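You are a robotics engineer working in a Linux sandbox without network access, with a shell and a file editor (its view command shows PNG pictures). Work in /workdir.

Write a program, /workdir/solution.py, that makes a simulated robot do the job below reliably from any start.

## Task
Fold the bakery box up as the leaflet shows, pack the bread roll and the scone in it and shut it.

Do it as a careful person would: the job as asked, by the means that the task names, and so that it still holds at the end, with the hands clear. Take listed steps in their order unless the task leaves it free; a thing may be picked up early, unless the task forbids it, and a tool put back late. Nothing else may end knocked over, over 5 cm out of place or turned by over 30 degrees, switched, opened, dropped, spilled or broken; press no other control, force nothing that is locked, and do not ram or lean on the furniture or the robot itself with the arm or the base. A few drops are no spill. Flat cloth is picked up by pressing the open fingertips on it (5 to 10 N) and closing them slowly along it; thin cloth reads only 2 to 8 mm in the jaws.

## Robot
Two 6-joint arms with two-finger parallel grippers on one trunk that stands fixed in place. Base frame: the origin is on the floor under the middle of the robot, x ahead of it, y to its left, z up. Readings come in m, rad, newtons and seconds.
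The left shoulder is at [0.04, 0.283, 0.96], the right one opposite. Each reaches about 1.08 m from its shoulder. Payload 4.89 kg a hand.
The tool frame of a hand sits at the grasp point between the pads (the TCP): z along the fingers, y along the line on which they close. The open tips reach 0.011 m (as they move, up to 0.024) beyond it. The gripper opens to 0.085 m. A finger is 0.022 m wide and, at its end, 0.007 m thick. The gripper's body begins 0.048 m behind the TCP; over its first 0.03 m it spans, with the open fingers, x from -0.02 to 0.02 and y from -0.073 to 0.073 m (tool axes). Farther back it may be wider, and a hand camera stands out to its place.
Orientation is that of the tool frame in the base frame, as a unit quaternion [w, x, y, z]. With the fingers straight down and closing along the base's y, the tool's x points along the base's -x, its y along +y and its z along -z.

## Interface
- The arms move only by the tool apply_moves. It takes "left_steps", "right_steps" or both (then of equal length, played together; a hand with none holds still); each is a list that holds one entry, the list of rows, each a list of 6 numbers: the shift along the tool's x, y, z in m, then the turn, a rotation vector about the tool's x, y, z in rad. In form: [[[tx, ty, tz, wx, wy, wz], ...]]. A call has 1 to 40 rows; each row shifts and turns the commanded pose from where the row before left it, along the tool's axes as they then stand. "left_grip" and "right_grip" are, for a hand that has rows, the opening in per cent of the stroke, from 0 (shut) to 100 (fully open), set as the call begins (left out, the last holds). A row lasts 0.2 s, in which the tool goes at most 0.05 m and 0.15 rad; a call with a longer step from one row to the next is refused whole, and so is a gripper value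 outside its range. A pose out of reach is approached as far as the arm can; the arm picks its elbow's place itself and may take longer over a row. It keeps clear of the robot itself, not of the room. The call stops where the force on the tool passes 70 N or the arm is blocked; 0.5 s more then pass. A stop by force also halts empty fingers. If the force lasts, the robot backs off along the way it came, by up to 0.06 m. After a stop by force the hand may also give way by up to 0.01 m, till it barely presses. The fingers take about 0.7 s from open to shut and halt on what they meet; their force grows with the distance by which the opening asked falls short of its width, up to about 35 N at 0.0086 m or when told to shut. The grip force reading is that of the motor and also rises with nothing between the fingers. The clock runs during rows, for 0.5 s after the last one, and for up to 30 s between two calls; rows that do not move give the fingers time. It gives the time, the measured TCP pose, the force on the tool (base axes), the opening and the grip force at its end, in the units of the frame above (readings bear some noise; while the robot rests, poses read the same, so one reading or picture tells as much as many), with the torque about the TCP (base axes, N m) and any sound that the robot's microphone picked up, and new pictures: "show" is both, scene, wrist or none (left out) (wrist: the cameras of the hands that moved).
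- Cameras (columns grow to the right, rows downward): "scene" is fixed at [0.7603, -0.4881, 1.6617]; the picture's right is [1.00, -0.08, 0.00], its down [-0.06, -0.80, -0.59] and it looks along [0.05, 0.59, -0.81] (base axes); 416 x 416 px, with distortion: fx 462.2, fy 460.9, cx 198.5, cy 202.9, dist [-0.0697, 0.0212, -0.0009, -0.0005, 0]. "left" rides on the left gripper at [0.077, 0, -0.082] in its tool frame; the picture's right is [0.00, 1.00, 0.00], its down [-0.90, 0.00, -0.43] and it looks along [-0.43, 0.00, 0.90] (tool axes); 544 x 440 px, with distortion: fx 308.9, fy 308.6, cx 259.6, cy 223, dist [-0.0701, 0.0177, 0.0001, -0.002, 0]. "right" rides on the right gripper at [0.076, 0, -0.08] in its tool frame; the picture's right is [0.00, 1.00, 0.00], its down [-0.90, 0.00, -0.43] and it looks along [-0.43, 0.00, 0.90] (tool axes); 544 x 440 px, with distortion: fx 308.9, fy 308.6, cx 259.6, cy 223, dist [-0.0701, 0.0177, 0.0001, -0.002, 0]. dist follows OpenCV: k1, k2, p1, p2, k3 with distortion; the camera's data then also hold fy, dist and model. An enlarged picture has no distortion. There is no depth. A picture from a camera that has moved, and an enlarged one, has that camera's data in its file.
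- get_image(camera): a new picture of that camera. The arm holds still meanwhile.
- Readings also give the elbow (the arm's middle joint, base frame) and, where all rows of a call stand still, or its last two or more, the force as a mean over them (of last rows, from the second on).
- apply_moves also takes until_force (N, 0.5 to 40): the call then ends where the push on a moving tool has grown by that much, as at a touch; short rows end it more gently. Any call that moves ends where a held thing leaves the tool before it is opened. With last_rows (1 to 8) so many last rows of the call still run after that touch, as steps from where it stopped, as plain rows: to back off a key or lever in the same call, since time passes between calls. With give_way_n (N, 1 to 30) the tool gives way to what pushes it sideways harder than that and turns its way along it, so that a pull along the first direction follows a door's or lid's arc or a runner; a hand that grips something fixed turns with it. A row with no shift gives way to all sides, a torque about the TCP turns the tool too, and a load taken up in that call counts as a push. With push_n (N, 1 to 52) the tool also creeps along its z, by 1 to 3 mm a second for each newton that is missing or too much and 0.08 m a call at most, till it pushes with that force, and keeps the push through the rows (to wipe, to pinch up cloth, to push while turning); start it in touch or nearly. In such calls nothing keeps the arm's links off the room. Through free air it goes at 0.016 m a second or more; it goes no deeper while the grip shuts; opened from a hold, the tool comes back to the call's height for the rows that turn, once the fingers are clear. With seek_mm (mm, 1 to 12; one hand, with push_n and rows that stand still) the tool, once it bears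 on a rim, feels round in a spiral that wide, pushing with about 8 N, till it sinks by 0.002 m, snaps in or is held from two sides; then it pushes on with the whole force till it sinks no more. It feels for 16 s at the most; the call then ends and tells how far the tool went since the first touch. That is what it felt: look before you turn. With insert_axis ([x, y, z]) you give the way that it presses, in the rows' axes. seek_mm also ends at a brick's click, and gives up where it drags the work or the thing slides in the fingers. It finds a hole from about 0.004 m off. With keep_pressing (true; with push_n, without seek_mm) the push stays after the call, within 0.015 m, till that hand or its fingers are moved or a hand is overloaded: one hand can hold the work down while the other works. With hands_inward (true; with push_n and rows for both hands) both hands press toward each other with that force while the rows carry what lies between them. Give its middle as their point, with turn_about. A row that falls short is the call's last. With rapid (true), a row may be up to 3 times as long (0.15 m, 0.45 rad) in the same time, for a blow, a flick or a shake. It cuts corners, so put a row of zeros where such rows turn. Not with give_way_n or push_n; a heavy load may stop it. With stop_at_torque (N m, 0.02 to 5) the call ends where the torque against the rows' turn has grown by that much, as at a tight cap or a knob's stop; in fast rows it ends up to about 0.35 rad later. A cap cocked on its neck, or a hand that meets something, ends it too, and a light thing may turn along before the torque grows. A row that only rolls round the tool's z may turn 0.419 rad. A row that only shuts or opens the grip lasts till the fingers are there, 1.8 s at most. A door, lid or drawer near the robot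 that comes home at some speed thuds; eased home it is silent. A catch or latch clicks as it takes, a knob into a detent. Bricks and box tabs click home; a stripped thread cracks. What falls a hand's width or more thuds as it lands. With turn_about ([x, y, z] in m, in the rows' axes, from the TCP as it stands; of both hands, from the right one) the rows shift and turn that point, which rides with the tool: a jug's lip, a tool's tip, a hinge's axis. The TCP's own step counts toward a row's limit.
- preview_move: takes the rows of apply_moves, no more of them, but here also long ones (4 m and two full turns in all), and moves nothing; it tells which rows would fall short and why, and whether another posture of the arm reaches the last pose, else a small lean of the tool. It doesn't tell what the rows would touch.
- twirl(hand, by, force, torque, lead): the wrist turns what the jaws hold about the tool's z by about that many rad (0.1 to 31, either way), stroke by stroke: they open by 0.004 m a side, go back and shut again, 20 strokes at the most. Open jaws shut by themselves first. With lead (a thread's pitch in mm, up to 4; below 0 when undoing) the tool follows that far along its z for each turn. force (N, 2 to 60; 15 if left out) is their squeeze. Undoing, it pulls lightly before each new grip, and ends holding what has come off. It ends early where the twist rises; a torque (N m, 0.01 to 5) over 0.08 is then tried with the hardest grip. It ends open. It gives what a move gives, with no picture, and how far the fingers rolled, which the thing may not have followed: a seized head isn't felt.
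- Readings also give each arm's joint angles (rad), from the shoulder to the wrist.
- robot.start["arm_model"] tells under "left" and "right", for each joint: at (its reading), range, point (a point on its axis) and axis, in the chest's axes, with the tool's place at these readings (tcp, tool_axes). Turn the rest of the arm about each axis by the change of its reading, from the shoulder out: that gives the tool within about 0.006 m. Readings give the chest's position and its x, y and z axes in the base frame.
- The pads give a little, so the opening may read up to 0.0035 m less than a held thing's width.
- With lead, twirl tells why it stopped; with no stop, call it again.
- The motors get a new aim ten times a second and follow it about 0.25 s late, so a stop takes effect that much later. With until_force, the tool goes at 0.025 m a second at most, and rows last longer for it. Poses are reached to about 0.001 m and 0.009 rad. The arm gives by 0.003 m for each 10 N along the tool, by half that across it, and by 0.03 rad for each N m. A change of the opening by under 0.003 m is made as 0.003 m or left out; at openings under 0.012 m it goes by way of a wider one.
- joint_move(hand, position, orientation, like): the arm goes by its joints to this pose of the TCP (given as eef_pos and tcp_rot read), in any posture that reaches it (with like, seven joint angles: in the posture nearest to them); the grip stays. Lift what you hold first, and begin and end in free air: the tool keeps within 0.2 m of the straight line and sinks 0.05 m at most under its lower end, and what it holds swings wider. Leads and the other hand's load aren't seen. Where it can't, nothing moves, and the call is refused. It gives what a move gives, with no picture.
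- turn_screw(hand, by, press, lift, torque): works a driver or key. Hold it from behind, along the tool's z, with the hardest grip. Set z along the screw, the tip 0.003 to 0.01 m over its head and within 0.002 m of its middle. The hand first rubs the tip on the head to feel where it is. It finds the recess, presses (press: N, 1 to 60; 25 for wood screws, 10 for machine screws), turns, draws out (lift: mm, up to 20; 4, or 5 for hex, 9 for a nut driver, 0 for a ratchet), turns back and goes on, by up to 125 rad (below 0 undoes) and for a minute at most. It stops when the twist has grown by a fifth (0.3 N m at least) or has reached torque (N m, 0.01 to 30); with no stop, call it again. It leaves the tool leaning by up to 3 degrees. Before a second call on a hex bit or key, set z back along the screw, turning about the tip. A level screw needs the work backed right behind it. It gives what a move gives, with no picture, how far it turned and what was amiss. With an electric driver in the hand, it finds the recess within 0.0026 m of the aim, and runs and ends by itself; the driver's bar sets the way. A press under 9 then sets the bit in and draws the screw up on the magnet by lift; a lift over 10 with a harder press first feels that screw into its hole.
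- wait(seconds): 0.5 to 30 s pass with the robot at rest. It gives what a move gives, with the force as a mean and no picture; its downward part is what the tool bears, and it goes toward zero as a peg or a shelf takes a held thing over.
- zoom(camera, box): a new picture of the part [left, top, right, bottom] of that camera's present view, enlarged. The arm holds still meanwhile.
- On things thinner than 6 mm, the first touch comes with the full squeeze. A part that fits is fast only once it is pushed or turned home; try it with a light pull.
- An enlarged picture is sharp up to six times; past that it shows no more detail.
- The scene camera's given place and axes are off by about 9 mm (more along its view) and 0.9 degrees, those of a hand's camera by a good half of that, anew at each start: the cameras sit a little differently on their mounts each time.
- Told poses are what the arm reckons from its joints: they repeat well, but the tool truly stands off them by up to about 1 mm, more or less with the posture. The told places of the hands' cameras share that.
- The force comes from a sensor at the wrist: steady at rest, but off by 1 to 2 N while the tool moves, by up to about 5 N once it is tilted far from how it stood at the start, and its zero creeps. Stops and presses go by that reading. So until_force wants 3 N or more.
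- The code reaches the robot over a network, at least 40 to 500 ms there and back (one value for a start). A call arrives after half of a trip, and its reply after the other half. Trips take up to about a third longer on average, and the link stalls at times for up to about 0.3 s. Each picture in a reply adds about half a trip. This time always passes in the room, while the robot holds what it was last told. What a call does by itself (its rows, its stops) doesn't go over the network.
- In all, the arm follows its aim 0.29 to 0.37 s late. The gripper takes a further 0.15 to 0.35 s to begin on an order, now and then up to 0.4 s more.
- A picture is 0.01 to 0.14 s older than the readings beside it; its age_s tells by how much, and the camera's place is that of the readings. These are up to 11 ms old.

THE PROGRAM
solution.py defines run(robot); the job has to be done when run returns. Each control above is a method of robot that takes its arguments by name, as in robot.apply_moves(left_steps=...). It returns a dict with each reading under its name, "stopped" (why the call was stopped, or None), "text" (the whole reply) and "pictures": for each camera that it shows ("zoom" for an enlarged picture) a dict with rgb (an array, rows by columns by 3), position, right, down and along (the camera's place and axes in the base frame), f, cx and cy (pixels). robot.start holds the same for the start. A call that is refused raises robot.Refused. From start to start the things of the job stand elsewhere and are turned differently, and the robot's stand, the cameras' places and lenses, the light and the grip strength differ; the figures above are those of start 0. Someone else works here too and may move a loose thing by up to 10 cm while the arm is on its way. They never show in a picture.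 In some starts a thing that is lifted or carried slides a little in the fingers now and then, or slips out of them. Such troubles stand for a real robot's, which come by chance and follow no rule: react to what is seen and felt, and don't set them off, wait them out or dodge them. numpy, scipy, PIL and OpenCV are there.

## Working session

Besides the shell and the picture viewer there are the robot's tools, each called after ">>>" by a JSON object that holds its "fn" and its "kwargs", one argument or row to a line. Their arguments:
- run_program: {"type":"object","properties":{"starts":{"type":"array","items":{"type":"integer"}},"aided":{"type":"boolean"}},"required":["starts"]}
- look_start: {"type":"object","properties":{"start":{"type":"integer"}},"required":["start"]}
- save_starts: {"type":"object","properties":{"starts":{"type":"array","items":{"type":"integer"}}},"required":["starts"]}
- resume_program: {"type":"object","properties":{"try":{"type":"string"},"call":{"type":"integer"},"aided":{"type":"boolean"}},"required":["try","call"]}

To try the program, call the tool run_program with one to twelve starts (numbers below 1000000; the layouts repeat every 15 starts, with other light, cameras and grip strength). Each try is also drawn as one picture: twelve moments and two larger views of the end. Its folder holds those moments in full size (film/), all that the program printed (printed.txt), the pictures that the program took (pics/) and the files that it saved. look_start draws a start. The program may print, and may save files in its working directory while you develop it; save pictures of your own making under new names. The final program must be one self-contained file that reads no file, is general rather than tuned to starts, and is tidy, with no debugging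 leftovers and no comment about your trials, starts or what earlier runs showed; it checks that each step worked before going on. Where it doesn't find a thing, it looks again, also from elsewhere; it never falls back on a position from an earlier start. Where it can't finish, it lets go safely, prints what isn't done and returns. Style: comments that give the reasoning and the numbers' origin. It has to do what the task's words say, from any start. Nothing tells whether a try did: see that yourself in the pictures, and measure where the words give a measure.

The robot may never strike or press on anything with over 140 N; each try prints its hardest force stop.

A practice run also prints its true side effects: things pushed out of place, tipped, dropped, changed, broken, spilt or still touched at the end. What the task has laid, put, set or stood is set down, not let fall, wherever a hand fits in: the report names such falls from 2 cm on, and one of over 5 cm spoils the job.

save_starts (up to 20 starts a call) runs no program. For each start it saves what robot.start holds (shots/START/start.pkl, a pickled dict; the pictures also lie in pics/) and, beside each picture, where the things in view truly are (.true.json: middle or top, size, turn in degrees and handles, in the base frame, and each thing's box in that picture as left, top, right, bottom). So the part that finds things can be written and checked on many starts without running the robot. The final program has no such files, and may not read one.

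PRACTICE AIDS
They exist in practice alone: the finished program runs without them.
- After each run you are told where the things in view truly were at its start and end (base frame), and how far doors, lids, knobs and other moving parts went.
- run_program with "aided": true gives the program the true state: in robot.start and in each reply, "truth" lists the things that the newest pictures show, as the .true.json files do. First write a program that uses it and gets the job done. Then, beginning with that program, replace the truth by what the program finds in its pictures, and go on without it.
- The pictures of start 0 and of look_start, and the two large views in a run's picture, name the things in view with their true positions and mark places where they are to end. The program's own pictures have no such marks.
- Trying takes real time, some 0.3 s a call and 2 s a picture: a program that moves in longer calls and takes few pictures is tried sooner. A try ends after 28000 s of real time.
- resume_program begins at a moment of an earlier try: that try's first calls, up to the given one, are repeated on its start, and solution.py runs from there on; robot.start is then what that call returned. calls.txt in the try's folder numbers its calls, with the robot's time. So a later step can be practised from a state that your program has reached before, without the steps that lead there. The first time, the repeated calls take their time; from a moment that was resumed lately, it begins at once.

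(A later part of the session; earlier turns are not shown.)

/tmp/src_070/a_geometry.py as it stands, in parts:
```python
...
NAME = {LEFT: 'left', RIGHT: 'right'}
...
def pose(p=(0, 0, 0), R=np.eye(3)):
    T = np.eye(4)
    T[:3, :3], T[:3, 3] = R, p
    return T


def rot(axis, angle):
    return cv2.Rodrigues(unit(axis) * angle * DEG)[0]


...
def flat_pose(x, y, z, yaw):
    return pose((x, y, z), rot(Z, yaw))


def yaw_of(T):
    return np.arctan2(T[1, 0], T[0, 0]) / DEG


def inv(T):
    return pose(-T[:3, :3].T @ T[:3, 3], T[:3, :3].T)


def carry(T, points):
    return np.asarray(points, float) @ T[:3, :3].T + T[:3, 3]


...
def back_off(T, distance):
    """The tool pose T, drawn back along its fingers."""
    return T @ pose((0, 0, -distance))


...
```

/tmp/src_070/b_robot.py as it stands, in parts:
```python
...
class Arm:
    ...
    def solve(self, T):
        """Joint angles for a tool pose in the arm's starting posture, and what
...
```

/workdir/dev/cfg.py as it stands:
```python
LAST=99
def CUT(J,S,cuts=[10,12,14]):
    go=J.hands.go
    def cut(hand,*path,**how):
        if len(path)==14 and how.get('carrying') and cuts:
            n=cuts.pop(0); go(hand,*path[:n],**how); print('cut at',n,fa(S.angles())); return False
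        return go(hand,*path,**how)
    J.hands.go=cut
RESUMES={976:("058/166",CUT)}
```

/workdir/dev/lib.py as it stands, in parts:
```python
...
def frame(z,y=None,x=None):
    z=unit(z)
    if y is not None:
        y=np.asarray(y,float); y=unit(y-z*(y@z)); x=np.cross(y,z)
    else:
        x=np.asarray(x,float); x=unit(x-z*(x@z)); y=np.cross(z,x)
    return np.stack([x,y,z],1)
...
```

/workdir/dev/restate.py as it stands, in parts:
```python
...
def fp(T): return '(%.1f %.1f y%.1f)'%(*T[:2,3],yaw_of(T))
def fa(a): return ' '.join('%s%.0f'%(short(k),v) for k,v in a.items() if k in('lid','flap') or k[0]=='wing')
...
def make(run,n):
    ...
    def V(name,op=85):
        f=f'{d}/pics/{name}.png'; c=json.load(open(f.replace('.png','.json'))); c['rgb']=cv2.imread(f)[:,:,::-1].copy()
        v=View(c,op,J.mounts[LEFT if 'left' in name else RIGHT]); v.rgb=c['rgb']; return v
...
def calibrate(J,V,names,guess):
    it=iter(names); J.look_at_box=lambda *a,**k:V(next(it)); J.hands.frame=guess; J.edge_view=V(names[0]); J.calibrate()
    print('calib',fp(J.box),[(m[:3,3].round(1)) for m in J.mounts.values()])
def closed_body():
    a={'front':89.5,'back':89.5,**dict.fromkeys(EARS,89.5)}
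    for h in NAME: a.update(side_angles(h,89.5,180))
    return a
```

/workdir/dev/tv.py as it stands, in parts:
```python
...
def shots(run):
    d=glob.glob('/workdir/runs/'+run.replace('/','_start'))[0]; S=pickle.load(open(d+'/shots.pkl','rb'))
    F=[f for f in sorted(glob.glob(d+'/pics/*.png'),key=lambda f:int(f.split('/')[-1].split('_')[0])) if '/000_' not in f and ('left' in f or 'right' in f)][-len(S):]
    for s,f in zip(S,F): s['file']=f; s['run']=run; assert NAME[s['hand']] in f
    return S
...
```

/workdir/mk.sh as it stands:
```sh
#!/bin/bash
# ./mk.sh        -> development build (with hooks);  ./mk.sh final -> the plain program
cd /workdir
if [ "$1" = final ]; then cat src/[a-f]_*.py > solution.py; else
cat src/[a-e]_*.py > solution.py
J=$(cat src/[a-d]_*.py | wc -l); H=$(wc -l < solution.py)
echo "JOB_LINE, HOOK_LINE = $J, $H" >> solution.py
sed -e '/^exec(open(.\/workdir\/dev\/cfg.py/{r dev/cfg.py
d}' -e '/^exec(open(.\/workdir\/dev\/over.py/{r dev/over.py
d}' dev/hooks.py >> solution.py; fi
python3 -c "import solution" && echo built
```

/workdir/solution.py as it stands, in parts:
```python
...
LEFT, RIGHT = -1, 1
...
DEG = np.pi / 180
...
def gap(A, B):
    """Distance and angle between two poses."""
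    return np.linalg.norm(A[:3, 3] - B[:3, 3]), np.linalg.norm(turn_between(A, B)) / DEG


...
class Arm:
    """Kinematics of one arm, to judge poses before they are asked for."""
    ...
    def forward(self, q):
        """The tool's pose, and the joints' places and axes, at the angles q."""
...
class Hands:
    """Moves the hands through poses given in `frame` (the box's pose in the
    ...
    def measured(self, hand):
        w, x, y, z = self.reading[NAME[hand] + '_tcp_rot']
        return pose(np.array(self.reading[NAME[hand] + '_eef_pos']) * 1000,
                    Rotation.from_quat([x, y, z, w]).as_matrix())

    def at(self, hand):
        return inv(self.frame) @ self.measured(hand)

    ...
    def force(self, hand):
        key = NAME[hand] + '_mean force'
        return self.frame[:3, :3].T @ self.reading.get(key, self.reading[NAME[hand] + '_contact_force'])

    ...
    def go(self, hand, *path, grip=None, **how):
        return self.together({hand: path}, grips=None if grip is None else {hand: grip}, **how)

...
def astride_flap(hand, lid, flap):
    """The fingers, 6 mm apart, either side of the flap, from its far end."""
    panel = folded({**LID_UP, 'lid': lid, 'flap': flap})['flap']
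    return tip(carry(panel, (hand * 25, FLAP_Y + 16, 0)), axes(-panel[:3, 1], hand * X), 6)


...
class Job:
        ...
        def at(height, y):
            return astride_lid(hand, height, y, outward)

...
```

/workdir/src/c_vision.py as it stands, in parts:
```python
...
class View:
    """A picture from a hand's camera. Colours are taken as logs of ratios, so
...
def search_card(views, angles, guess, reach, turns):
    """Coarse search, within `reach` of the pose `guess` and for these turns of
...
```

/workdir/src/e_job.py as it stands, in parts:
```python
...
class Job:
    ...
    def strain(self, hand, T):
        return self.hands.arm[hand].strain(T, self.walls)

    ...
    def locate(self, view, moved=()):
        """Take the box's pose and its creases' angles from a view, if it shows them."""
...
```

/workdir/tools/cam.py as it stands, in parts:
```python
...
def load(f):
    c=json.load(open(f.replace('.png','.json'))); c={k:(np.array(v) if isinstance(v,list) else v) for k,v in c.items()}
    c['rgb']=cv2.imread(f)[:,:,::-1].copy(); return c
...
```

View /tmp/o.png

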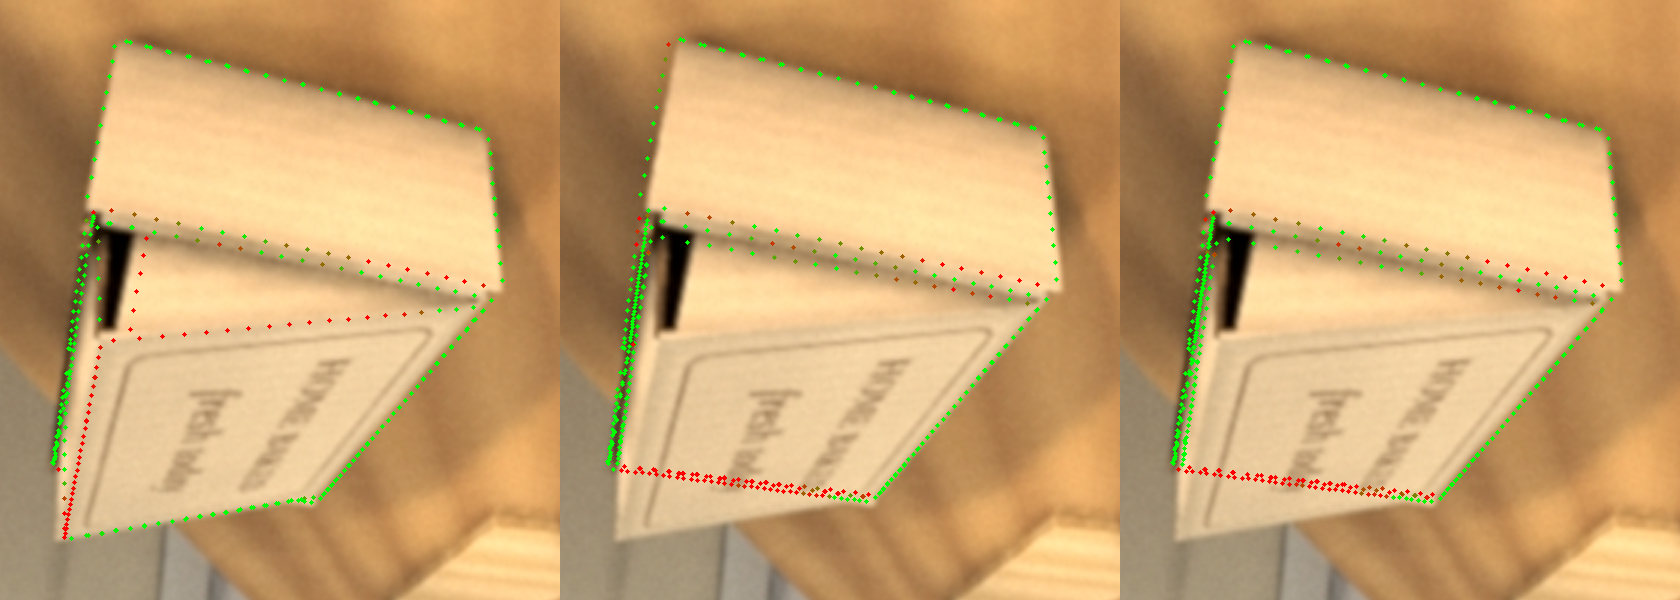

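```bash
cd /workdir
cat src/[a-e]_*.py > solution.py; python3 - <<'E'
import pickle,numpy as np
box,angles,m=pickle.load(open('/tmp/st225_429_left.pkl','rb'))
open('/workdir/solution.py','a').write('''
def run(robot):
    import pickle
    np.set_printoptions(precision=1,suppress=True,linewidth=200)
    st={**pickle.load(open('/workdir/shots/225/start.pkl','rb')),**robot.start}
    class R:
        start=st; Refused=robot.Refused
        def __getattr__(s,n): return getattr(robot,n)
    H=Hands(R()); H.frame=np.array(%r)
    print('gap',gap(H.at(LEFT),astride_flap(LEFT,0,0)), H.force(RIGHT))
    H.told[LEFT]=H.frame@astride_flap(LEFT,0,0)
    def say(t):
        q=np.array(H.reading['left_joint angles'])[Arm.JOINTS]
        print('t%%.2f'%%t,q/DEG,'P',H.arm[LEFT].forward(q)[1][2:].round().tolist(),'gap %%.1f %%.1f'%%gap(H.measured(LEFT),H.told[LEFT]),'F',H.force(LEFT),H.force(RIGHT),H.reading.get('heard'))
    T=np.linspace(0,1,15)
    H.go(LEFT,*[astride_flap(LEFT,-30*t,112*t) for t in T[:11]],rest=1); say(T[10])
    for t in T[11:]:
        try: H.go(LEFT,astride_flap(LEFT,-30*t,112*t),rest=3)
        except Trouble as e: print(e); print(H.reading['text'][:1500]); say(t); break
        say(t)
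    robot.get_image(camera='scene'); robot.get_image(camera='right'); robot.get_image(camera='left')
'''%box.tolist())
E
python3 -c "import solution"; ls runs/073_start225/
```

```text
calls.txt
film
film.png
pics
printed.txt
solution.py
```

>>> {"fn": "resume_program", "kwargs": {
  "try": "073_start225",
  "call": 385,
  "aided": true
}}

```text
start 225: the program ran to its end; ended at 1088 s after 8 calls; force stops 0; side effects: rollbox front is still touched; rollbox left front ear is still touched; rollbox lid is still touched; rollbox flap is still touched; rollbox right side is still touched; rollbox right roll is still touched; picture: runs/075_start225/film.png
truly, at the start (base frame, m): bakery box middle [0.77, 0.078, 0.741], turned -53.0 degrees; bread roll middle [1.024, -0.138, 0.768], turned 108.0 degrees; bakery box inside top [0.773, 0.08, 0.742], turned -53.0 degrees; scone middle [0.994, -0.047, 0.768], turned 108.0 degrees; bakery box left inner wall middle [0.67, 0.21, 0.741], turned to -0.0 degrees (shut 90.0, open 0.0); bakery box left wall top middle [0.687, 0.187, 0.741], turned to -0.0 degrees (shut 90.0, open 0.0); bakery box left outer wall middle [0.705, 0.164, 0.741], turned to -0.0 degrees (shut 90.0, open 0.0); bakery box left back ear middle [0.77, 0.204, 0.741], turned to 0.0 degrees (shut 90.0, open 0.0); bakery box left front ear middle [0.648, 0.112, 0.741], turned to -0.0 degrees (shut 90.0, open 0.0); bakery box left lid wing middle [0.839, 0.246, 0.741], turned to 0.0 degrees (shut 90.0, open 0.0); bakery box back wall middle [0.832, 0.125, 0.741], turned to -0.0 degrees (shut 90.0, open 0.0); bakery box front wall middle [0.708, 0.031, 0.741], turned to 0.0 degrees (shut 90.0, open 0.0); bakery box right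 front ear middle [0.77, -0.048, 0.741], turned to -0.0 degrees (shut 90.0, open 0.0); bakery box lid middle [0.893, 0.171, 0.741], turned to -0.0 degrees (shut 90.0, open 0.0); bakery box right inner wall middle [0.87, -0.054, 0.741], turned to -0.0 degrees (shut 90.0, open 0.0); bakery box right wall top middle [0.853, -0.032, 0.741], turned to -0.0 degrees (shut 90.0, open 0.0)
truly, at the end (base frame, m): bakery box middle [0.662, 0.099, 0.741], turned -63.0 degrees; bread roll middle [0.659, 0.07, 0.76], turned 78.0 degrees; scone middle [0.651, 0.125, 0.76], turned 95.0 degrees; bakery box tuck flap middle [0.714, 0.126, 0.893], turned to 99.5 degrees (shut 90.0, open 0.0); bakery box right wall top middle [0.698, 0.03, 0.795], turned to 89.1 degrees (shut 90.0, open 0.0); bakery box right outer wall middle [0.699, 0.027, 0.768], turned to 90.5 degrees (shut 90.0, open 0.0); bakery box lid middle [0.722, 0.129, 0.843], turned to -16.8 degrees (shut 90.0, open 0.0); bakery box left lid wing middle [0.673, 0.185, 0.85], turned to 93.2 degrees (shut 90.0, open 0.0); bakery box right lid wing middle [0.738, 0.058, 0.85], turned to 93.6 degrees (shut 90.0, open 0.0); bakery box front wall middle [0.617, 0.076, 0.768], turned to 90.4 degrees (shut 90.0, open 0.0); bakery box left wall top middle [0.627, 0.168, 0.795], turned to 90.4 degrees (shut 90.0, open 0.0); bakery box back wall middle [0.708, 0.122, 0.768], turned to 89.2 degrees (shut 90.0, open 0.0); bakery box left inner wall middle [0.628, 0.166, 0.769], turned to 88.8 degrees (shut 90.0, open 0.0); bakery box left front ear middle [0.601, 0.155, 0.766], turned to 91.2 degrees (shut 90.0, open 0.0); cooling board middle [1.009, -0.093, 0.745], turned 18.0 degrees; bakery box leaflet middle [0.99, 0.43, 0.873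], turned -53.0 degrees
truly, parts that move: bakery box left inner wall turns from 90 (shut) to 0 (open) degrees: -0 at the start, -0 to 96.2 on the way, 88.8 at the end; bakery box left wall top turns from 90 (shut) to 0 (open) degrees: -0 at the start, -0 to 101.5 on the way, 90.4 at the end; bakery box left outer wall turns from 90 (shut) to 0 (open) degrees: -0 at the start, -0 to 90.4 on the way, 89.5 at the end; bakery box left back ear turns from 90 (shut) to 0 (open) degrees: 0 at the start, -25.2 to 146.1 on the way, 91.2 at the end; bakery box left front ear turns from 90 (shut) to 0 (open) degrees: -0 at the start, -13.8 to 155.8 on the way, 91.2 at the end; bakery box left lid wing turns from 90 (shut) to 0 (open) degrees: 0 at the start, 0 to 157.9 on the way, 93.2 at the end; bakery box back wall turns from 90 (shut) to 0 (open) degrees: -0 at the start, -0.5 to 148.1 on the way, 89.2 at the end; bakery box front wall turns from 90 (shut) to 0 (open) degrees: 0 at the start, 0 to 144.6 on the way, 90.4 at the end
gap (np.float64(1.384873759968528), np.float64(0.19992802030074344)) [-0.4 -1.5 13.4]
t0.71 [ 26.2  39.2 105.9 188.7 133.7 -53.8] P [[298.0, 295.0, 1289.0], [499.0, 196.0, 968.0], [443.0, 82.0, 968.0], [583.0, 90.0, 985.0]] gap 2.0 0.2 F [-0.5 -0.4  3.9] [-0.4 -1.2 12.9] None
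t0.79 [ 27.1  43.7 104.9 198.5 137.9 -58.2] P [[318.0, 280.0, 1267.0], [500.0, 187.0, 932.0], [442.0, 74.0, 932.0], [579.0, 87.0, 966.0]] gap 1.7 0.2 F [-1.7 -0.4  4.7] [-0.3 -1.3 13.4] None
t0.86 [ 27.8  48.6 102.9 208.9 141.3 -63.6] P [[338.0, 265.0, 1241.0], [504.0, 178.0, 897.0], [445.0, 66.0, 897.0], [576.0, 85.0, 947.0]] gap 1.4 0.2 F [-2.  -0.   5.7] [-0.2 -1.3 13.3] None
t0.93 [ 28.2  53.8  99.7 219.9 144.  -70.4] P [[359.0, 252.0, 1211.0], [513.0, 169.0, 860.0], [453.0, 57.0, 860.0], [574.0, 84.0, 928.0]] gap 1.9 0.4 F [-2.2 -0.1  6.2] [-0.3 -1.1 13.3] None
t1.00 [ 28.3  58.9  95.4 230.8 145.5 -78.5] P [[377.0, 241.0, 1179.0], [527.0, 161.0, 826.0], [466.0, 49.0, 826.0], [575.0, 84.0, 910.0]] gap 4.9 0.5 F [-1.2  1.   8.4] [ 4.5  2.1 11.4] None
```

```bash
cd /workdir; cp solution.py /tmp/probe225.py; ./mk.sh final; diff solution.py final_073.py && echo restored; ls runs | tail -3; ls runs/075_start225 runs/075_start225/pics runs/075_start225/film
```

```text
built
restored
073_start237
073_start238
075_start225
runs/075_start225:
calls.txt
film
film.png
pics
printed.txt
solution.py

runs/075_start225/film:
00_0s.png
01_37s.png
02_78s.png
03_118s.png
04_171s.png
05_265s.png
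06_334s.png
07_474s.png
08_680s.png
09_855s.png
10_1003s.png
11_1088s.png

runs/075_start225/pics:
446_scene.json
446_scene.png
447_right.json
447_right.png
448_left.json
448_left.png
```

View /workdir/runs/075_start225/film.png

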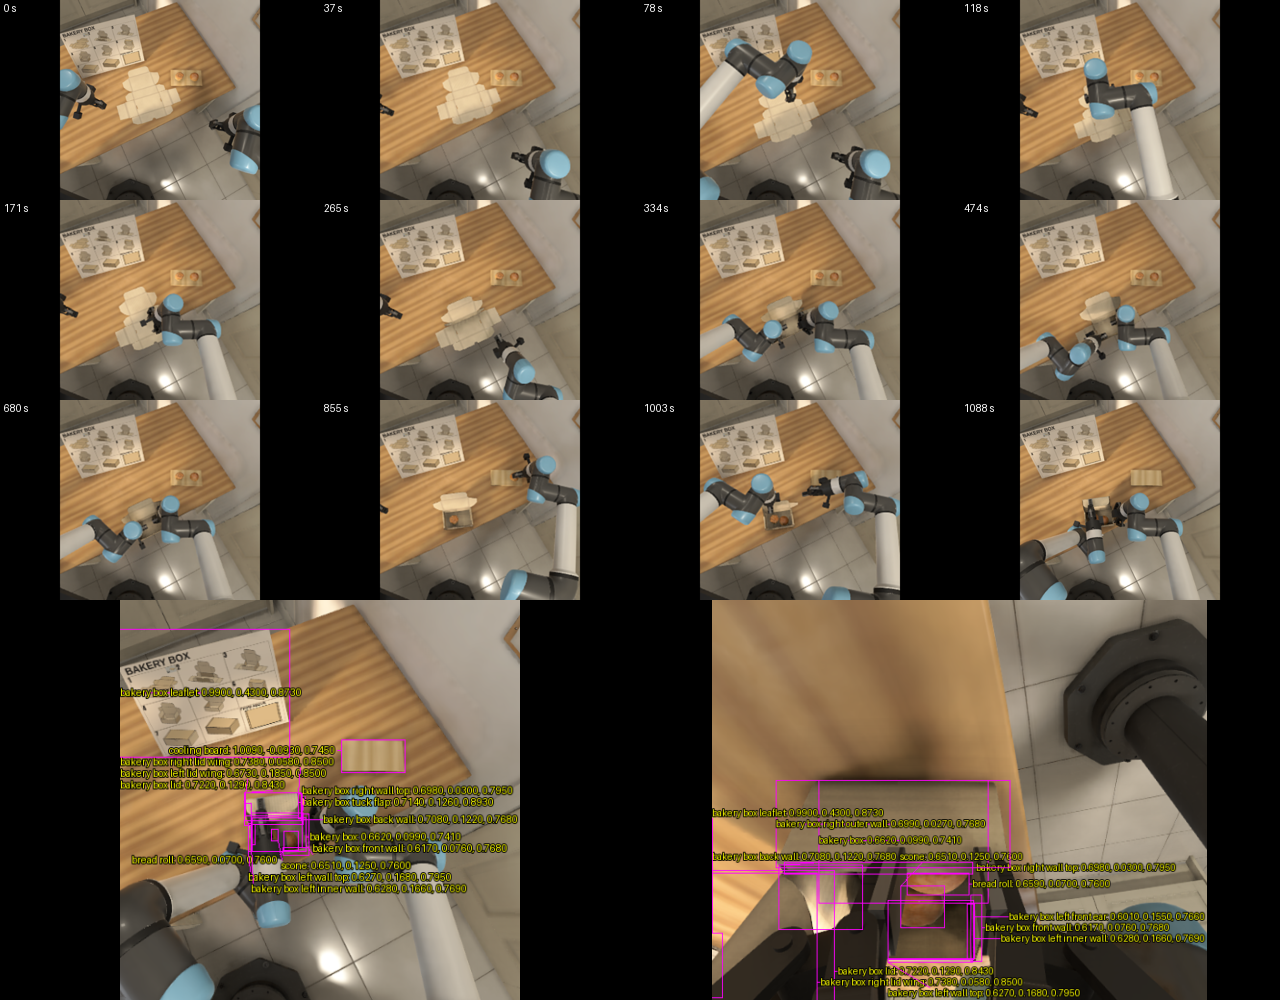

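```bash
cd /workdir
cat > /tmp/w3.py <<'E'
import sys,glob,pickle,numpy as np
sys.path.insert(0,'/workdir'); from solution import *
np.set_printoptions(precision=0,suppress=True,linewidth=200)
st0=pickle.load(open('/workdir/shots/14/start.pkl','rb'))
def clear(arm,B,T):
    q,miss=arm.solve(B@T); P=carry(inv(B),arm.forward(q)[1][3:5])
    P=P[0]+np.linspace(0,1,5)[:,None]*(P[1]-P[0])
    return np.linalg.norm(np.maximum(np.abs(P)-(81,52,55),0),axis=1).min(),P[0],q/DEG
rows=[]
for f in sorted(glob.glob('/workdir/runs/0[56]*/states.pkl')):
    n=int(f.split('start')[1].split('/')[0]); ST=pickle.load(open(f,'rb'))
    c=[s['state'] for s in ST if s['state'].get('step')==12 and s['state'].get('berth') is not None]
    if not c: continue
    s=c[-1]; lead=s['lead']; arm=Arm(st0,lead); arm.__dict__.update(s['arms'][lead]); B=s['H']['frame']
    d,P,q=clear(arm,B,astride_flap(lead,-30,112)); d2,P2,_=clear(arm,B,back_off(astride_flap(lead,-30,112),62))
    e=inv(s['edge'])@B
    rows.append((n%15,f.split('/')[3],NAME[lead],'berth %.0f %.0f y%.0f'%(*s['berth'][:2,3],yaw_of(s['berth'])),'is y%.0f'%yaw_of(e),'clear %.0f'%d,P,'back %.0f'%d2,'q5 %.0f'%q[4]))
for r in sorted(rows,key=lambda r:r[:2]): print(*r)
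E
python3 /tmp/w3.py
```

```text
0 054_start135 left berth -29 85 y-22 is y-21 clear 67 [-123.  -96.   83.] back 110 q5 139
0 057_start150 left berth -54 85 y-22 is y-20 clear 65 [-122.  -94.   83.] back 109 q5 140
0 067_start180 left berth -31 85 y-22 is y-21 clear 66 [-123.  -95.   83.] back 110 q5 140
1 054_start136 right berth 16 75 y0 is y1 clear 100 [ 142. -127.   82.] back 146 q5 121
1 057_start151 right berth -4 75 y0 is y1 clear 98 [ 141. -124.   82.] back 144 q5 122
1 067_start166 right berth -4 75 y0 is y1 clear 94 [ 139. -121.   82.] back 139 q5 124
2 054_start137 right berth 47 75 y0 is y0 clear 108 [ 146. -136.   82.] back 156 q5 116
2 057_start152 right berth 12 75 y0 is y1 clear 106 [ 144. -133.   82.] back 153 q5 118
2 067_start152 right berth 19 75 y0 is y1 clear 105 [ 144. -131.   82.] back 151 q5 118
2 067_start182 right berth 39 75 y0 is y4 clear 115 [ 148. -146.   82.] back 167 q5 112
3 050_start123 right berth -30 75 y0 is y-1 clear 92 [ 138. -119.   82.] back 137 q5 125
3 054_start138 right berth -24 75 y0 is y-1 clear 98 [ 141. -124.   82.] back 143 q5 122
3 057_start153 right berth -23 75 y0 is y-0 clear 100 [ 142. -126.   82.] back 146 q5 121
4 050_start124 left berth -115 85 y-22 is y-21 clear 87 [-136. -114.   82.] back 129 q5 128
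4 054_start139 left berth -104 85 y-22 is y-24 clear 88 [-136. -115.   82.] back 131 q5 127
4 057_start154 left berth -130 85 y-22 is y-22 clear 88 [-136. -115.   82.] back 130 q5 127
4 067_start184 left berth -84 85 y-22 is y-20 clear 82 [-133. -110.   82.] back 125 q5 130
5 050_start125 right berth 0 75 y0 is y-1 clear 86 [ 135. -113.   82.] back 130 q5 128
5 054_start140 right berth 37 75 y0 is y2 clear 92 [ 138. -119.   82.] back 136 q5 125
5 057_start155 right berth -1 75 y0 is y1 clear 90 [ 137. -117.   82.] back 135 q5 126
5 067_start185 right berth -21 75 y0 is y-0 clear 93 [ 139. -120.   82.] back 137 q5 125
6 057_start156 right berth -58 75 y0 is y0 clear 96 [ 140. -122.   82.] back 141 q5 123
7 054_start142 left berth 24 75 y0 is y2 clear 101 [-142. -127.   82.] back 147 q5 121
7 067_start187 left berth 34 75 y0 is y1 clear 104 [-143. -130.   82.] back 151 q5 119
8 050_start128 right berth 29 75 y0 is y-1 clear 106 [ 145. -134.   82.] back 154 q5 117
8 057_start158 right berth -4 75 y0 is y1 clear 110 [ 146. -139.   82.] back 159 q5 115
8 067_start128 right berth 38 75 y0 is y1 clear 108 [ 146. -137.   82.] back 157 q5 116
9 050_start129 right berth -28 75 y0 is y-2 clear 113 [ 148. -142.   82.] back 164 q5 113
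9 054_start144 right berth -43 75 y0 is y-0 clear 115 [ 148. -145.   82.] back 167 q5 112
9 057_start159 right berth -49 75 y0 is y-2 clear 109 [ 146. -138.   82.] back 159 q5 115
9 067_start189 right berth -21 75 y0 is y-1 clear 116 [ 149. -147.   82.] back 169 q5 111
10 054_start145 right berth 2 75 y0 is y1 clear 79 [ 131. -106.   82.] back 121 q5 132
10 067_start190 right berth 2 75 y0 is y0 clear 77 [ 130. -105.   82.] back 119 q5 133
11 054_start146 right berth 5 75 y0 is y-0 clear 81 [ 132. -109.   82.] back 123 q5 131
11 057_start161 right berth -11 75 y0 is y1 clear 77 [ 130. -105.   82.] back 119 q5 133
12 050_start132 right berth -5 75 y0 is y1 clear 84 [ 134. -111.   82.] back 126 q5 130
12 057_start162 right berth -52 75 y0 is y0 clear 76 [ 129. -103.   82.] back 118 q5 134
13 050_start133 right berth -1 75 y0 is y0 clear 94 [ 139. -120.   82.] back 138 q5 124
13 057_start163 right berth 19 75 y0 is y2 clear 94 [ 139. -121.   82.] back 139 q5 124
13 067_start193 right berth -22 75 y0 is y-1 clear 90 [ 137. -116.   82.] back 134 q5 126
14 054_start149 right berth 11 75 y0 is y0 clear 82 [ 133. -110.   82.] back 124 q5 130
14 067_start194 right berth -16 75 y0 is y-1 clear 77 [ 130. -105.   82.] back 120 q5 133
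```

```bash
cd /workdir; cat > /tmp/w4.py <<'E'
import sys,glob,pickle,numpy as np
sys.path.insert(0,'/workdir'); from solution import *
np.set_printoptions(precision=0,suppress=True,linewidth=200)
st0=pickle.load(open('/workdir/shots/14/start.pkl','rb'))
def clear(arm,B,T):
    q,miss=arm.solve(B@T); P=carry(inv(B),arm.forward(q)[1][3:5])
    P=P[0]+np.linspace(0,1,5)[:,None]*(P[1]-P[0])
    return np.linalg.norm(np.maximum(np.abs(P)-(81,52,55),0),axis=1).min(),P[0,2],arm.strain(B@T)
seen={}
for f in sorted(glob.glob('/workdir/runs/0[56]*/states.pkl')):
    n=int(f.split('start')[1].split('/')[0]); ST=pickle.load(open(f,'rb'))
    c=[s['state'] for s in ST if s['state'].get('step')==12 and s['state'].get('berth') is not None]
    if c: seen[n%15]=c[-1]
for n,s in sorted(seen.items()):
    lead=s['lead']; arm=Arm(st0,lead); arm.__dict__.update(s['arms'][lead]); o='%2d %-5s'%(n,NAME[lead])
    for lid in (-30,-36,-42):
        r=np.array([clear(arm,s['edge']@s['berth']@flat_pose(0,0,0,y),back_off(astride_flap(lead,lid,112),b)) for y in (-12,-6,0,6,12) for b in (0,62)])
        o+=' | lid %d: clear ±6 %.0f ±12 %.0f z %.0f strain %.1f'%(lid,r[2:-2,0].min(),r[:,0].min(),r[:,1].min(),r[2:-2,2].max())
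    print(o)
E
python3 /tmp/w4.py; for r in 067_start180 067_start190 067_start189; do grep -A22 "===== 13" runs/$r/trace.txt | tail -14 | cut -c1-170; done
```

```text
 0 left  | lid -30: clear ±6 56 ±12 48 z 82 strain 0.1 | lid -36: clear ±6 81 ±12 79 z 108 strain 0.0 | lid -42: clear ±6 108 ±12 108 z 134 strain 0.0
 1 right | lid -30: clear ±6 81 ±12 68 z 82 strain 0.0 | lid -36: clear ±6 97 ±12 88 z 107 strain 0.0 | lid -42: clear ±6 114 ±12 110 z 132 strain 0.0
 2 right | lid -30: clear ±6 95 ±12 80 z 82 strain 0.0 | lid -36: clear ±6 107 ±12 97 z 107 strain 0.0 | lid -42: clear ±6 120 ±12 114 z 132 strain 0.0
 3 right | lid -30: clear ±6 85 ±12 72 z 82 strain 0.0 | lid -36: clear ±6 100 ±12 91 z 107 strain 0.0 | lid -42: clear ±6 116 ±12 111 z 132 strain 0.0
 4 left  | lid -30: clear ±6 72 ±12 60 z 82 strain 0.0 | lid -36: clear ±6 91 ±12 84 z 107 strain 0.0 | lid -42: clear ±6 111 ±12 108 z 132 strain 0.0
 5 right | lid -30: clear ±6 79 ±12 66 z 82 strain 0.0 | lid -36: clear ±6 96 ±12 87 z 107 strain 0.0 | lid -42: clear ±6 114 ±12 109 z 132 strain 0.0
 6 right | lid -30: clear ±6 81 ±12 68 z 82 strain 0.0 | lid -36: clear ±6 97 ±12 88 z 107 strain 0.0 | lid -42: clear ±6 114 ±12 110 z 132 strain 0.0
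 7 left  | lid -30: clear ±6 92 ±12 78 z 82 strain 0.0 | lid -36: clear ±6 105 ±12 95 z 107 strain 0.0 | lid -42: clear ±6 119 ±12 113 z 132 strain 0.0
 8 right | lid -30: clear ±6 95 ±12 81 z 82 strain 0.0 | lid -36: clear ±6 107 ±12 97 z 107 strain 0.0 | lid -42: clear ±6 120 ±12 114 z 132 strain 0.0
 9 right | lid -30: clear ±6 106 ±12 92 z 82 strain 0.0 | lid -36: clear ±6 114 ±12 105 z 107 strain 0.0 | lid -42: clear ±6 125 ±12 118 z 132 strain 0.0
10 right | lid -30: clear ±6 63 ±12 53 z 82 strain 0.5 | lid -36: clear ±6 86 ±12 80 z 108 strain 0.0 | lid -42: clear ±6 109 ±12 108 z 133 strain 0.0
11 right | lid -30: clear ±6 64 ±12 54 z 82 strain 0.5 | lid -36: clear ±6 86 ±12 80 z 108 strain 0.0 | lid -42: clear ±6 109 ±12 108 z 133 strain 0.0
12 right | lid -30: clear ±6 60 ±12 51 z 82 strain 0.5 | lid -36: clear ±6 84 ±12 79 z 108 strain 0.0 | lid -42: clear ±6 108 ±12 108 z 133 strain 0.0
13 right | lid -30: clear ±6 78 ±12 65 z 82 strain 0.0 | lid -36: clear ±6 95 ±12 86 z 107 strain 0.0 | lid -42: clear ±6 113 ±12 109 z 132 strain 0.0
14 right | lid -30: clear ±6 64 ±12 53 z 82 strain 0.5 | lid -36: clear ±6 86 ±12 80 z 107 strain 0.0 | lid -42: clear ±6 109 ±12 107 z 133 strain 0.0
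383 897  <genexpr>:846>attempt:824>fold_flap:705 L[-25 52 171] F[-0.7 0.3 -0.3] w6.0/0.5 R[81 -19 53] F[0.2 -2.2 14.9] w29.9/1.4 | B90 F90 lw94 rw93 ~li ~lfe ~lo ~lbe
384 901  <genexpr>:846>attempt:824>fold_flap:706 L[-26 85 146] F[5.1 1.4 3.7] w6.4/0.9 R[81 -19 53] F[0.1 -2.1 14.6] w29.9/1.2 | B88 F90 flap102 lid-19 lw94 rw93 ~li ~lfe
385 905 wait <genexpr>:846>attempt:824>fold_flap:707 L[-26 85 146] F[5.0 1.2 3.5] w6.4/0.8 R[81 -19 53] F[0.2 -1.7 14.5] w29.9/0.5 | B88 F90 flap102 lid-19 lw94 rw93 ~li 
386 907  <genexpr>:846>attempt:824>fold_flap:710 L[-25 63 147] F[1.9 0.2 -0.8] w80.0/0.0 R[81 -19 53] F[0.3 -1.6 14.6] w29.9/1.0 | B89 F90 flap58 lid-8 lw94 rw93 ~li ~lfe
387 908  <genexpr>:846>attempt:824>fold_flap:711 L[-25 13 154] F[2.0 0.5 -2.2] w80.0/0.0 R[81 -19 53] F[0.3 -1.2 14.4] w29.9/1.4 | B89 F90 flap58 lid-8 lw94 rw93 ~li ~lfe
388 910  attempt:824>fold_flap:712>leave_rim:695 L[-25 14 154] F[2.1 0.7 -2.3] w80.0/0.1 R[103 -20 103] F[-0.1 0.5 -0.5] w29.7/0.0 | B89 F90 flap58 lid-8 lw94 rw93 ~lfe ~
389 912  check:146>look_at_box:47>park:57 R[103 -20 197] F[0.6 0.8 -0.4] w29.7/0.0 | B89 F90 flap58 lid-8 lw94 rw93 ~rfe ~ri ~ro ~rbe
390 916  check:146>look_at_box:47>park:57 R[265 -240 238] F[0.4 0.2 -0.5] w85.1/0.1 | B89 F90 flap58 lid-8 lw94 rw93 ~rfe ~ri ~ro ~rbe
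391 917  check:146>look_at_box:49>look:42 L[-25 14 218] F[2.7 0.1 -1.8] w80.0/0.1 | B89 F90 flap58 lid-8 lw94 rw93 ~rfe ~ri ~ro ~rbe
392 922  check:146>look_at_box:49>look:42 L[-1 43 232] F[0.9 0.3 0.8] w85.1/0.0 | B89 F90 flap58 lid-8 lw94 rw93 ~rfe ~lfe ~F ~ro
393 924  check:146>look_at_box:49>look:43 L[-1 43 232] F[0.9 -0.1 0.7] w85.1/0.1 | B89 F90 flap58 lid-8 lw94 rw93 ~rfe ~lfe ~F ~ro
394 924 PIC look_at_box:49>look:44>picture:34 | B89 F90 flap58 lid-8 lw94 rw93 ~rfe ~lfe ~F ~ro
  # locate True q0.90 err (-0.4 1.3 1.1 y0.1) 
== done 13 call 394 box (655.0 111.9 741.1 y-65.9) B90 F90 flap58 lid-7 lw94 rw93
372 851  <genexpr>:846>attempt:824>fold_flap:705 L[-82 -19 54] F[-1.2 -1.4 18.5] w30.9/2.1 R[25 50 172] F[-0.2 0.1 -0.2] w6.9/0.5 | B91 F90 li87 lid-2 lw95 rw92 ~rbe ~ro 
373 855  <genexpr>:846>attempt:824>fold_flap:706 L[-82 -19 54] F[-0.4 -1.3 17.7] w30.9/1.6 R[26 84 147] F[-2.0 -1.2 6.0] w5.1/1.3 | B88 F90 flap101 li87 lid-17 lw95 rw92 
374 859 wait <genexpr>:846>attempt:824>fold_flap:707 L[-82 -19 54] F[-0.4 -1.1 17.6] w30.9/1.6 R[26 84 147] F[-2.0 -1.0 5.8] w5.1/1.8 | B88 F90 flap101 li87 lid-17 lw95 r
375 861  <genexpr>:846>attempt:824>fold_flap:710 L[-82 -19 54] F[-1.0 -1.1 17.6] w30.9/1.8 R[25 62 147] F[-1.2 -1.2 1.0] w80.4/0.0 | B89 F90 flap58 li87 lid-9 lw95 rw92 ~
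376 862  <genexpr>:846>attempt:824>fold_flap:711 L[-82 -19 54] F[-1.0 -1.1 17.3] w30.3/2.1 R[26 12 155] F[-1.7 -0.7 1.0] w80.4/0.1 | B89 F90 flap58 li87 lid-9 lw95 rw92 ~
377 865  attempt:824>fold_flap:712>leave_rim:695 L[-103 -20 104] F[-1.2 0.2 0.5] w30.0/0.0 | B89 F90 flap58 li87 lid-9 lw95 rw92 ~B ~F ~rbe ~rfe 489 43 760; 488 -11 760;
378 866  check:146>look_at_box:47>park:57 L[-103 -20 199] F[-1.3 0.4 0.6] w30.0/0.0 | B89 F90 flap58 li87 lid-9 lw95 rw92 ~lo ~lbe ~li ~lfe
379 870  check:146>look_at_box:47>park:57 L[-339 -35 240] F[-0.4 -0.3 -0.2] w85.2/0.1 | B89 F90 flap58 li87 lid-9 lw95 rw92 ~lo ~lbe ~li ~lfe
380 871  check:146>look_at_box:49>look:42 R[25 12 219] F[-1.0 -1.2 0.4] w80.4/0.0 | B89 F90 flap58 li87 lid-9 lw95 rw92 ~lo ~lbe ~li ~lfe
381 876  check:146>look_at_box:49>look:42 R[-0 42 233] F[-0.2 -0.9 0.4] w85.2/0.2 | B89 F90 flap58 li87 lid-9 lw95 rw92 ~lo ~lfe ~F ~rfe
382 878  check:146>look_at_box:49>look:43 R[-0 43 233] F[0.1 -0.5 0.7] w85.2/0.0 | B89 F90 flap58 li87 lid-9 lw95 rw92 ~lo ~lfe ~F ~rfe
383 878 PIC look_at_box:49>look:44>picture:34 | B89 F90 flap58 li87 lid-9 lw95 rw92 ~lo ~lfe ~F ~rfe
  # locate True q0.83 err (1.5 0.1 0.6 y-0.4) rw96/92
== done 13 call 383 box (476.1 14.5 740.6 y-90.4) B90 F90 flap58 lid-10 lo87 lw93 rw96
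367 943  <genexpr>:846>attempt:824>fold_flap:705 L[-81 -19 55] F[0.6 -3.6 15.0] w30.9/3.0 R[25 51 172] F[0.5 0.0 -0.7] w6.1/0.1 | B91 F90 lid-2 lw94 rw91 ~rfe ~ro ~ri ~rb
368 947  <genexpr>:846>attempt:824>fold_flap:706 L[-82 -18 55] F[0.1 -0.3 13.3] w30.9/1.4 R[26 84 147] F[0.8 0.7 2.4] w6.1/0.6 | B89 F90 flap100 lid-17 lw94 rw91 ~rfe ~ro
369 952 wait <genexpr>:846>attempt:824>fold_flap:707 L[-82 -18 55] F[0.0 -0.2 13.0] w30.9/1.6 | B89 F90 flap100 lid-17 lw94 rw91 ~rfe ~ro ~ri ~rbe
370 954  <genexpr>:846>attempt:824>fold_flap:710 L[-82 -18 55] F[-0.0 -0.3 13.1] w30.9/1.2 R[26 62 148] F[0.9 0.8 -1.5] w80.4/0.0 | B89 F90 flap57 lid-10 lw94 rw91 ~rfe ~
371 955  <genexpr>:846>attempt:824>fold_flap:711 L[-82 -18 55] F[-0.1 -0.1 12.9] w30.9/1.2 R[25 12 155] F[0.4 1.0 -2.0] w80.4/0.1 | B89 F90 flap57 lid-10 lw94 rw91 ~rfe ~
372 957  attempt:824>fold_flap:712>leave_rim:695 L[-103 -19 103] F[0.2 -0.2 -0.6] w30.0/0.1 | B89 F90 flap57 lid-10 lw94 rw91 ~B ~rfe ~ro ~rbe
373 959  check:146>look_at_box:47>park:57 L[-103 -19 198] F[1.1 -0.7 -0.5] w30.0/0.0 | B89 F90 flap57 lid-10 lw94 rw91 ~li ~lfe ~lo ~lbe
374 963  check:146>look_at_box:47>park:57 L[-337 -196 239] F[0.5 0.1 -0.2] w85.3/0.0 | B89 F90 flap57 lid-10 lw94 rw91 ~li ~lfe ~lo ~lbe
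375 964  check:146>look_at_box:49>look:42 R[25 13 219] F[1.1 0.6 -1.8] w80.4/0.1 | B89 F90 flap57 lid-10 lw94 rw91 ~li ~lfe ~lo ~lbe
376 969  check:146>look_at_box:49>look:42 R[1 43 233] F[-0.2 -1.1 0.2] w85.3/0.0 | B89 F90 flap57 lid-10 lw94 rw91 ~lfe ~lo ~F ~rfe
377 972  check:146>look_at_box:49>look:43 R[1 44 233] F[-0.1 -1.2 0.0] w85.3/0.1 | B89 F90 flap57 lid-10 lw94 rw91 ~lfe ~lo ~F ~rfe
378 972 PIC look_at_box:49>look:44>picture:34 | B89 F90 flap57 lid-10 lw94 rw91 ~lfe ~lo ~F ~rfe
  # locate True q0.87 err (0.6 5.4 0.1 y0.3) lid-6/-10 flap54/57
== done 13 call 378 box (742.4 -73.7 740.1 y-90.7) B90 F90 flap54 lid-6 lw93 rw91
```

```bash
cd /workdir; cat > /tmp/w5.py <<'E'
# rebuild (mounts, box, angles) before the last side view of final-build runs
exec(open('/workdir/dev/restate.py').read())
import os,multiprocessing as mp
def aimed(v,dist=340,aim=(0,30,0)):
    C=v.told; p=C[:3,3]+dist*(C[:3,:3]@rot(X,8)@Z); return flat_pose(p[0],p[1],740,np.arctan2(C[1,0],C[0,0])/DEG+180)@pose(-np.array(aim,float))
def one(d):
    cv2.setNumThreads(1)
    J=Job(R(14))
    def V(name):
        f=f'{d}/pics/{name}.png'; c=json.load(open(f.replace('.png','.json'))); c['rgb']=cv2.imread(f)[:,:,::-1].copy()
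        return View(c,85,J.mounts[LEFT if 'left' in name else RIGHT])
    names=sorted(os.path.basename(p)[:-4] for p in glob.glob(d+'/pics/*.png') if '000_' not in p)
    i=[i for i in range(len(names)-5) if [n[4] for n in names[i:i+6]]==list('lllrrr')][0]
    g=aimed(V(names[i+5]),330,(0,70,0)); g=max((search_card([V(names[i+5])],{},g,60,range(-40,41,4)),),key=lambda r:r[0])[1]
    calibrate(J,V,names[i:i+6],g)
    J.clicked={LEFT,RIGHT}; J.angles={**closed_body(),'lid':-8,'flap':58,('wing',LEFT):95,('wing',RIGHT):95}
    k=max(k for k in range(len(names)) if V(names[k]).told[2,2]<-0.8)
    J.hands.frame=aimed(V(names[k])); ok=J.locate(V(names[k]),('lid','flap'))
    return d,ok,names[k+1:],J.box,J.angles,J.mounts
with mp.Pool(6) as p: out=p.map(one,sorted(glob.glob('/workdir/runs/073_*')))
for o in out: print(o[0][-12:],o[1],o[2],fp(o[3]),fa(o[4]))
pickle.dump(out,open('/workdir/dev/sides073.pkl','wb'))
E
nproc; time python3 /tmp/w5.py | grep -v calib
```

```text
2
073_start224 True ['467_right', '474_left'] (482.9 11.7 y-89.7) lid-5 flap58 lw93 rw94
073_start225 True ['510_left'] (686.8 120.5 y-74.6) lid-7 flap96 lw94 rw95
073_start226 True ['464_right', '470_left'] (631.5 8.8 y-89.3) lid-8 flap55 lw91 rw95
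073_start228 True ['496_right'] (628.3 2.1 y-90.1) lid-12 flap59 lw91 rw95
073_start229 True ['466_left'] (617.4 216.2 y-69.9) lid-11 flap58 lw93 rw94
073_start231 True ['464_right'] (630.3 5.7 y-89.6) lid-11 flap59 lw92 rw98
073_start232 True ['502_left'] (685.0 14.4 y-87.8) lid-11 flap58 lw94 rw95
073_start234 True ['471_right'] (726.4 -72.8 y-89.8) lid-10 flap59 lw94 rw95
073_start235 True ['511_right'] (484.2 23.3 y-88.6) lid-1 flap59 lw94 rw90
073_start236 True ['490_right', '497_left'] (473.1 21.9 y-88.4) lid-5 flap63 lw92 rw95
073_start237 True ['471_right'] (488.6 9.8 y-90.1) lid0 flap55 lw93 rw93
073_start238 True ['462_right'] (589.3 17.0 y-89.2) lid-9 flap58 lw93 rw93
real	1m29.536s
user	2m51.504s
sys	0m2.827s
```

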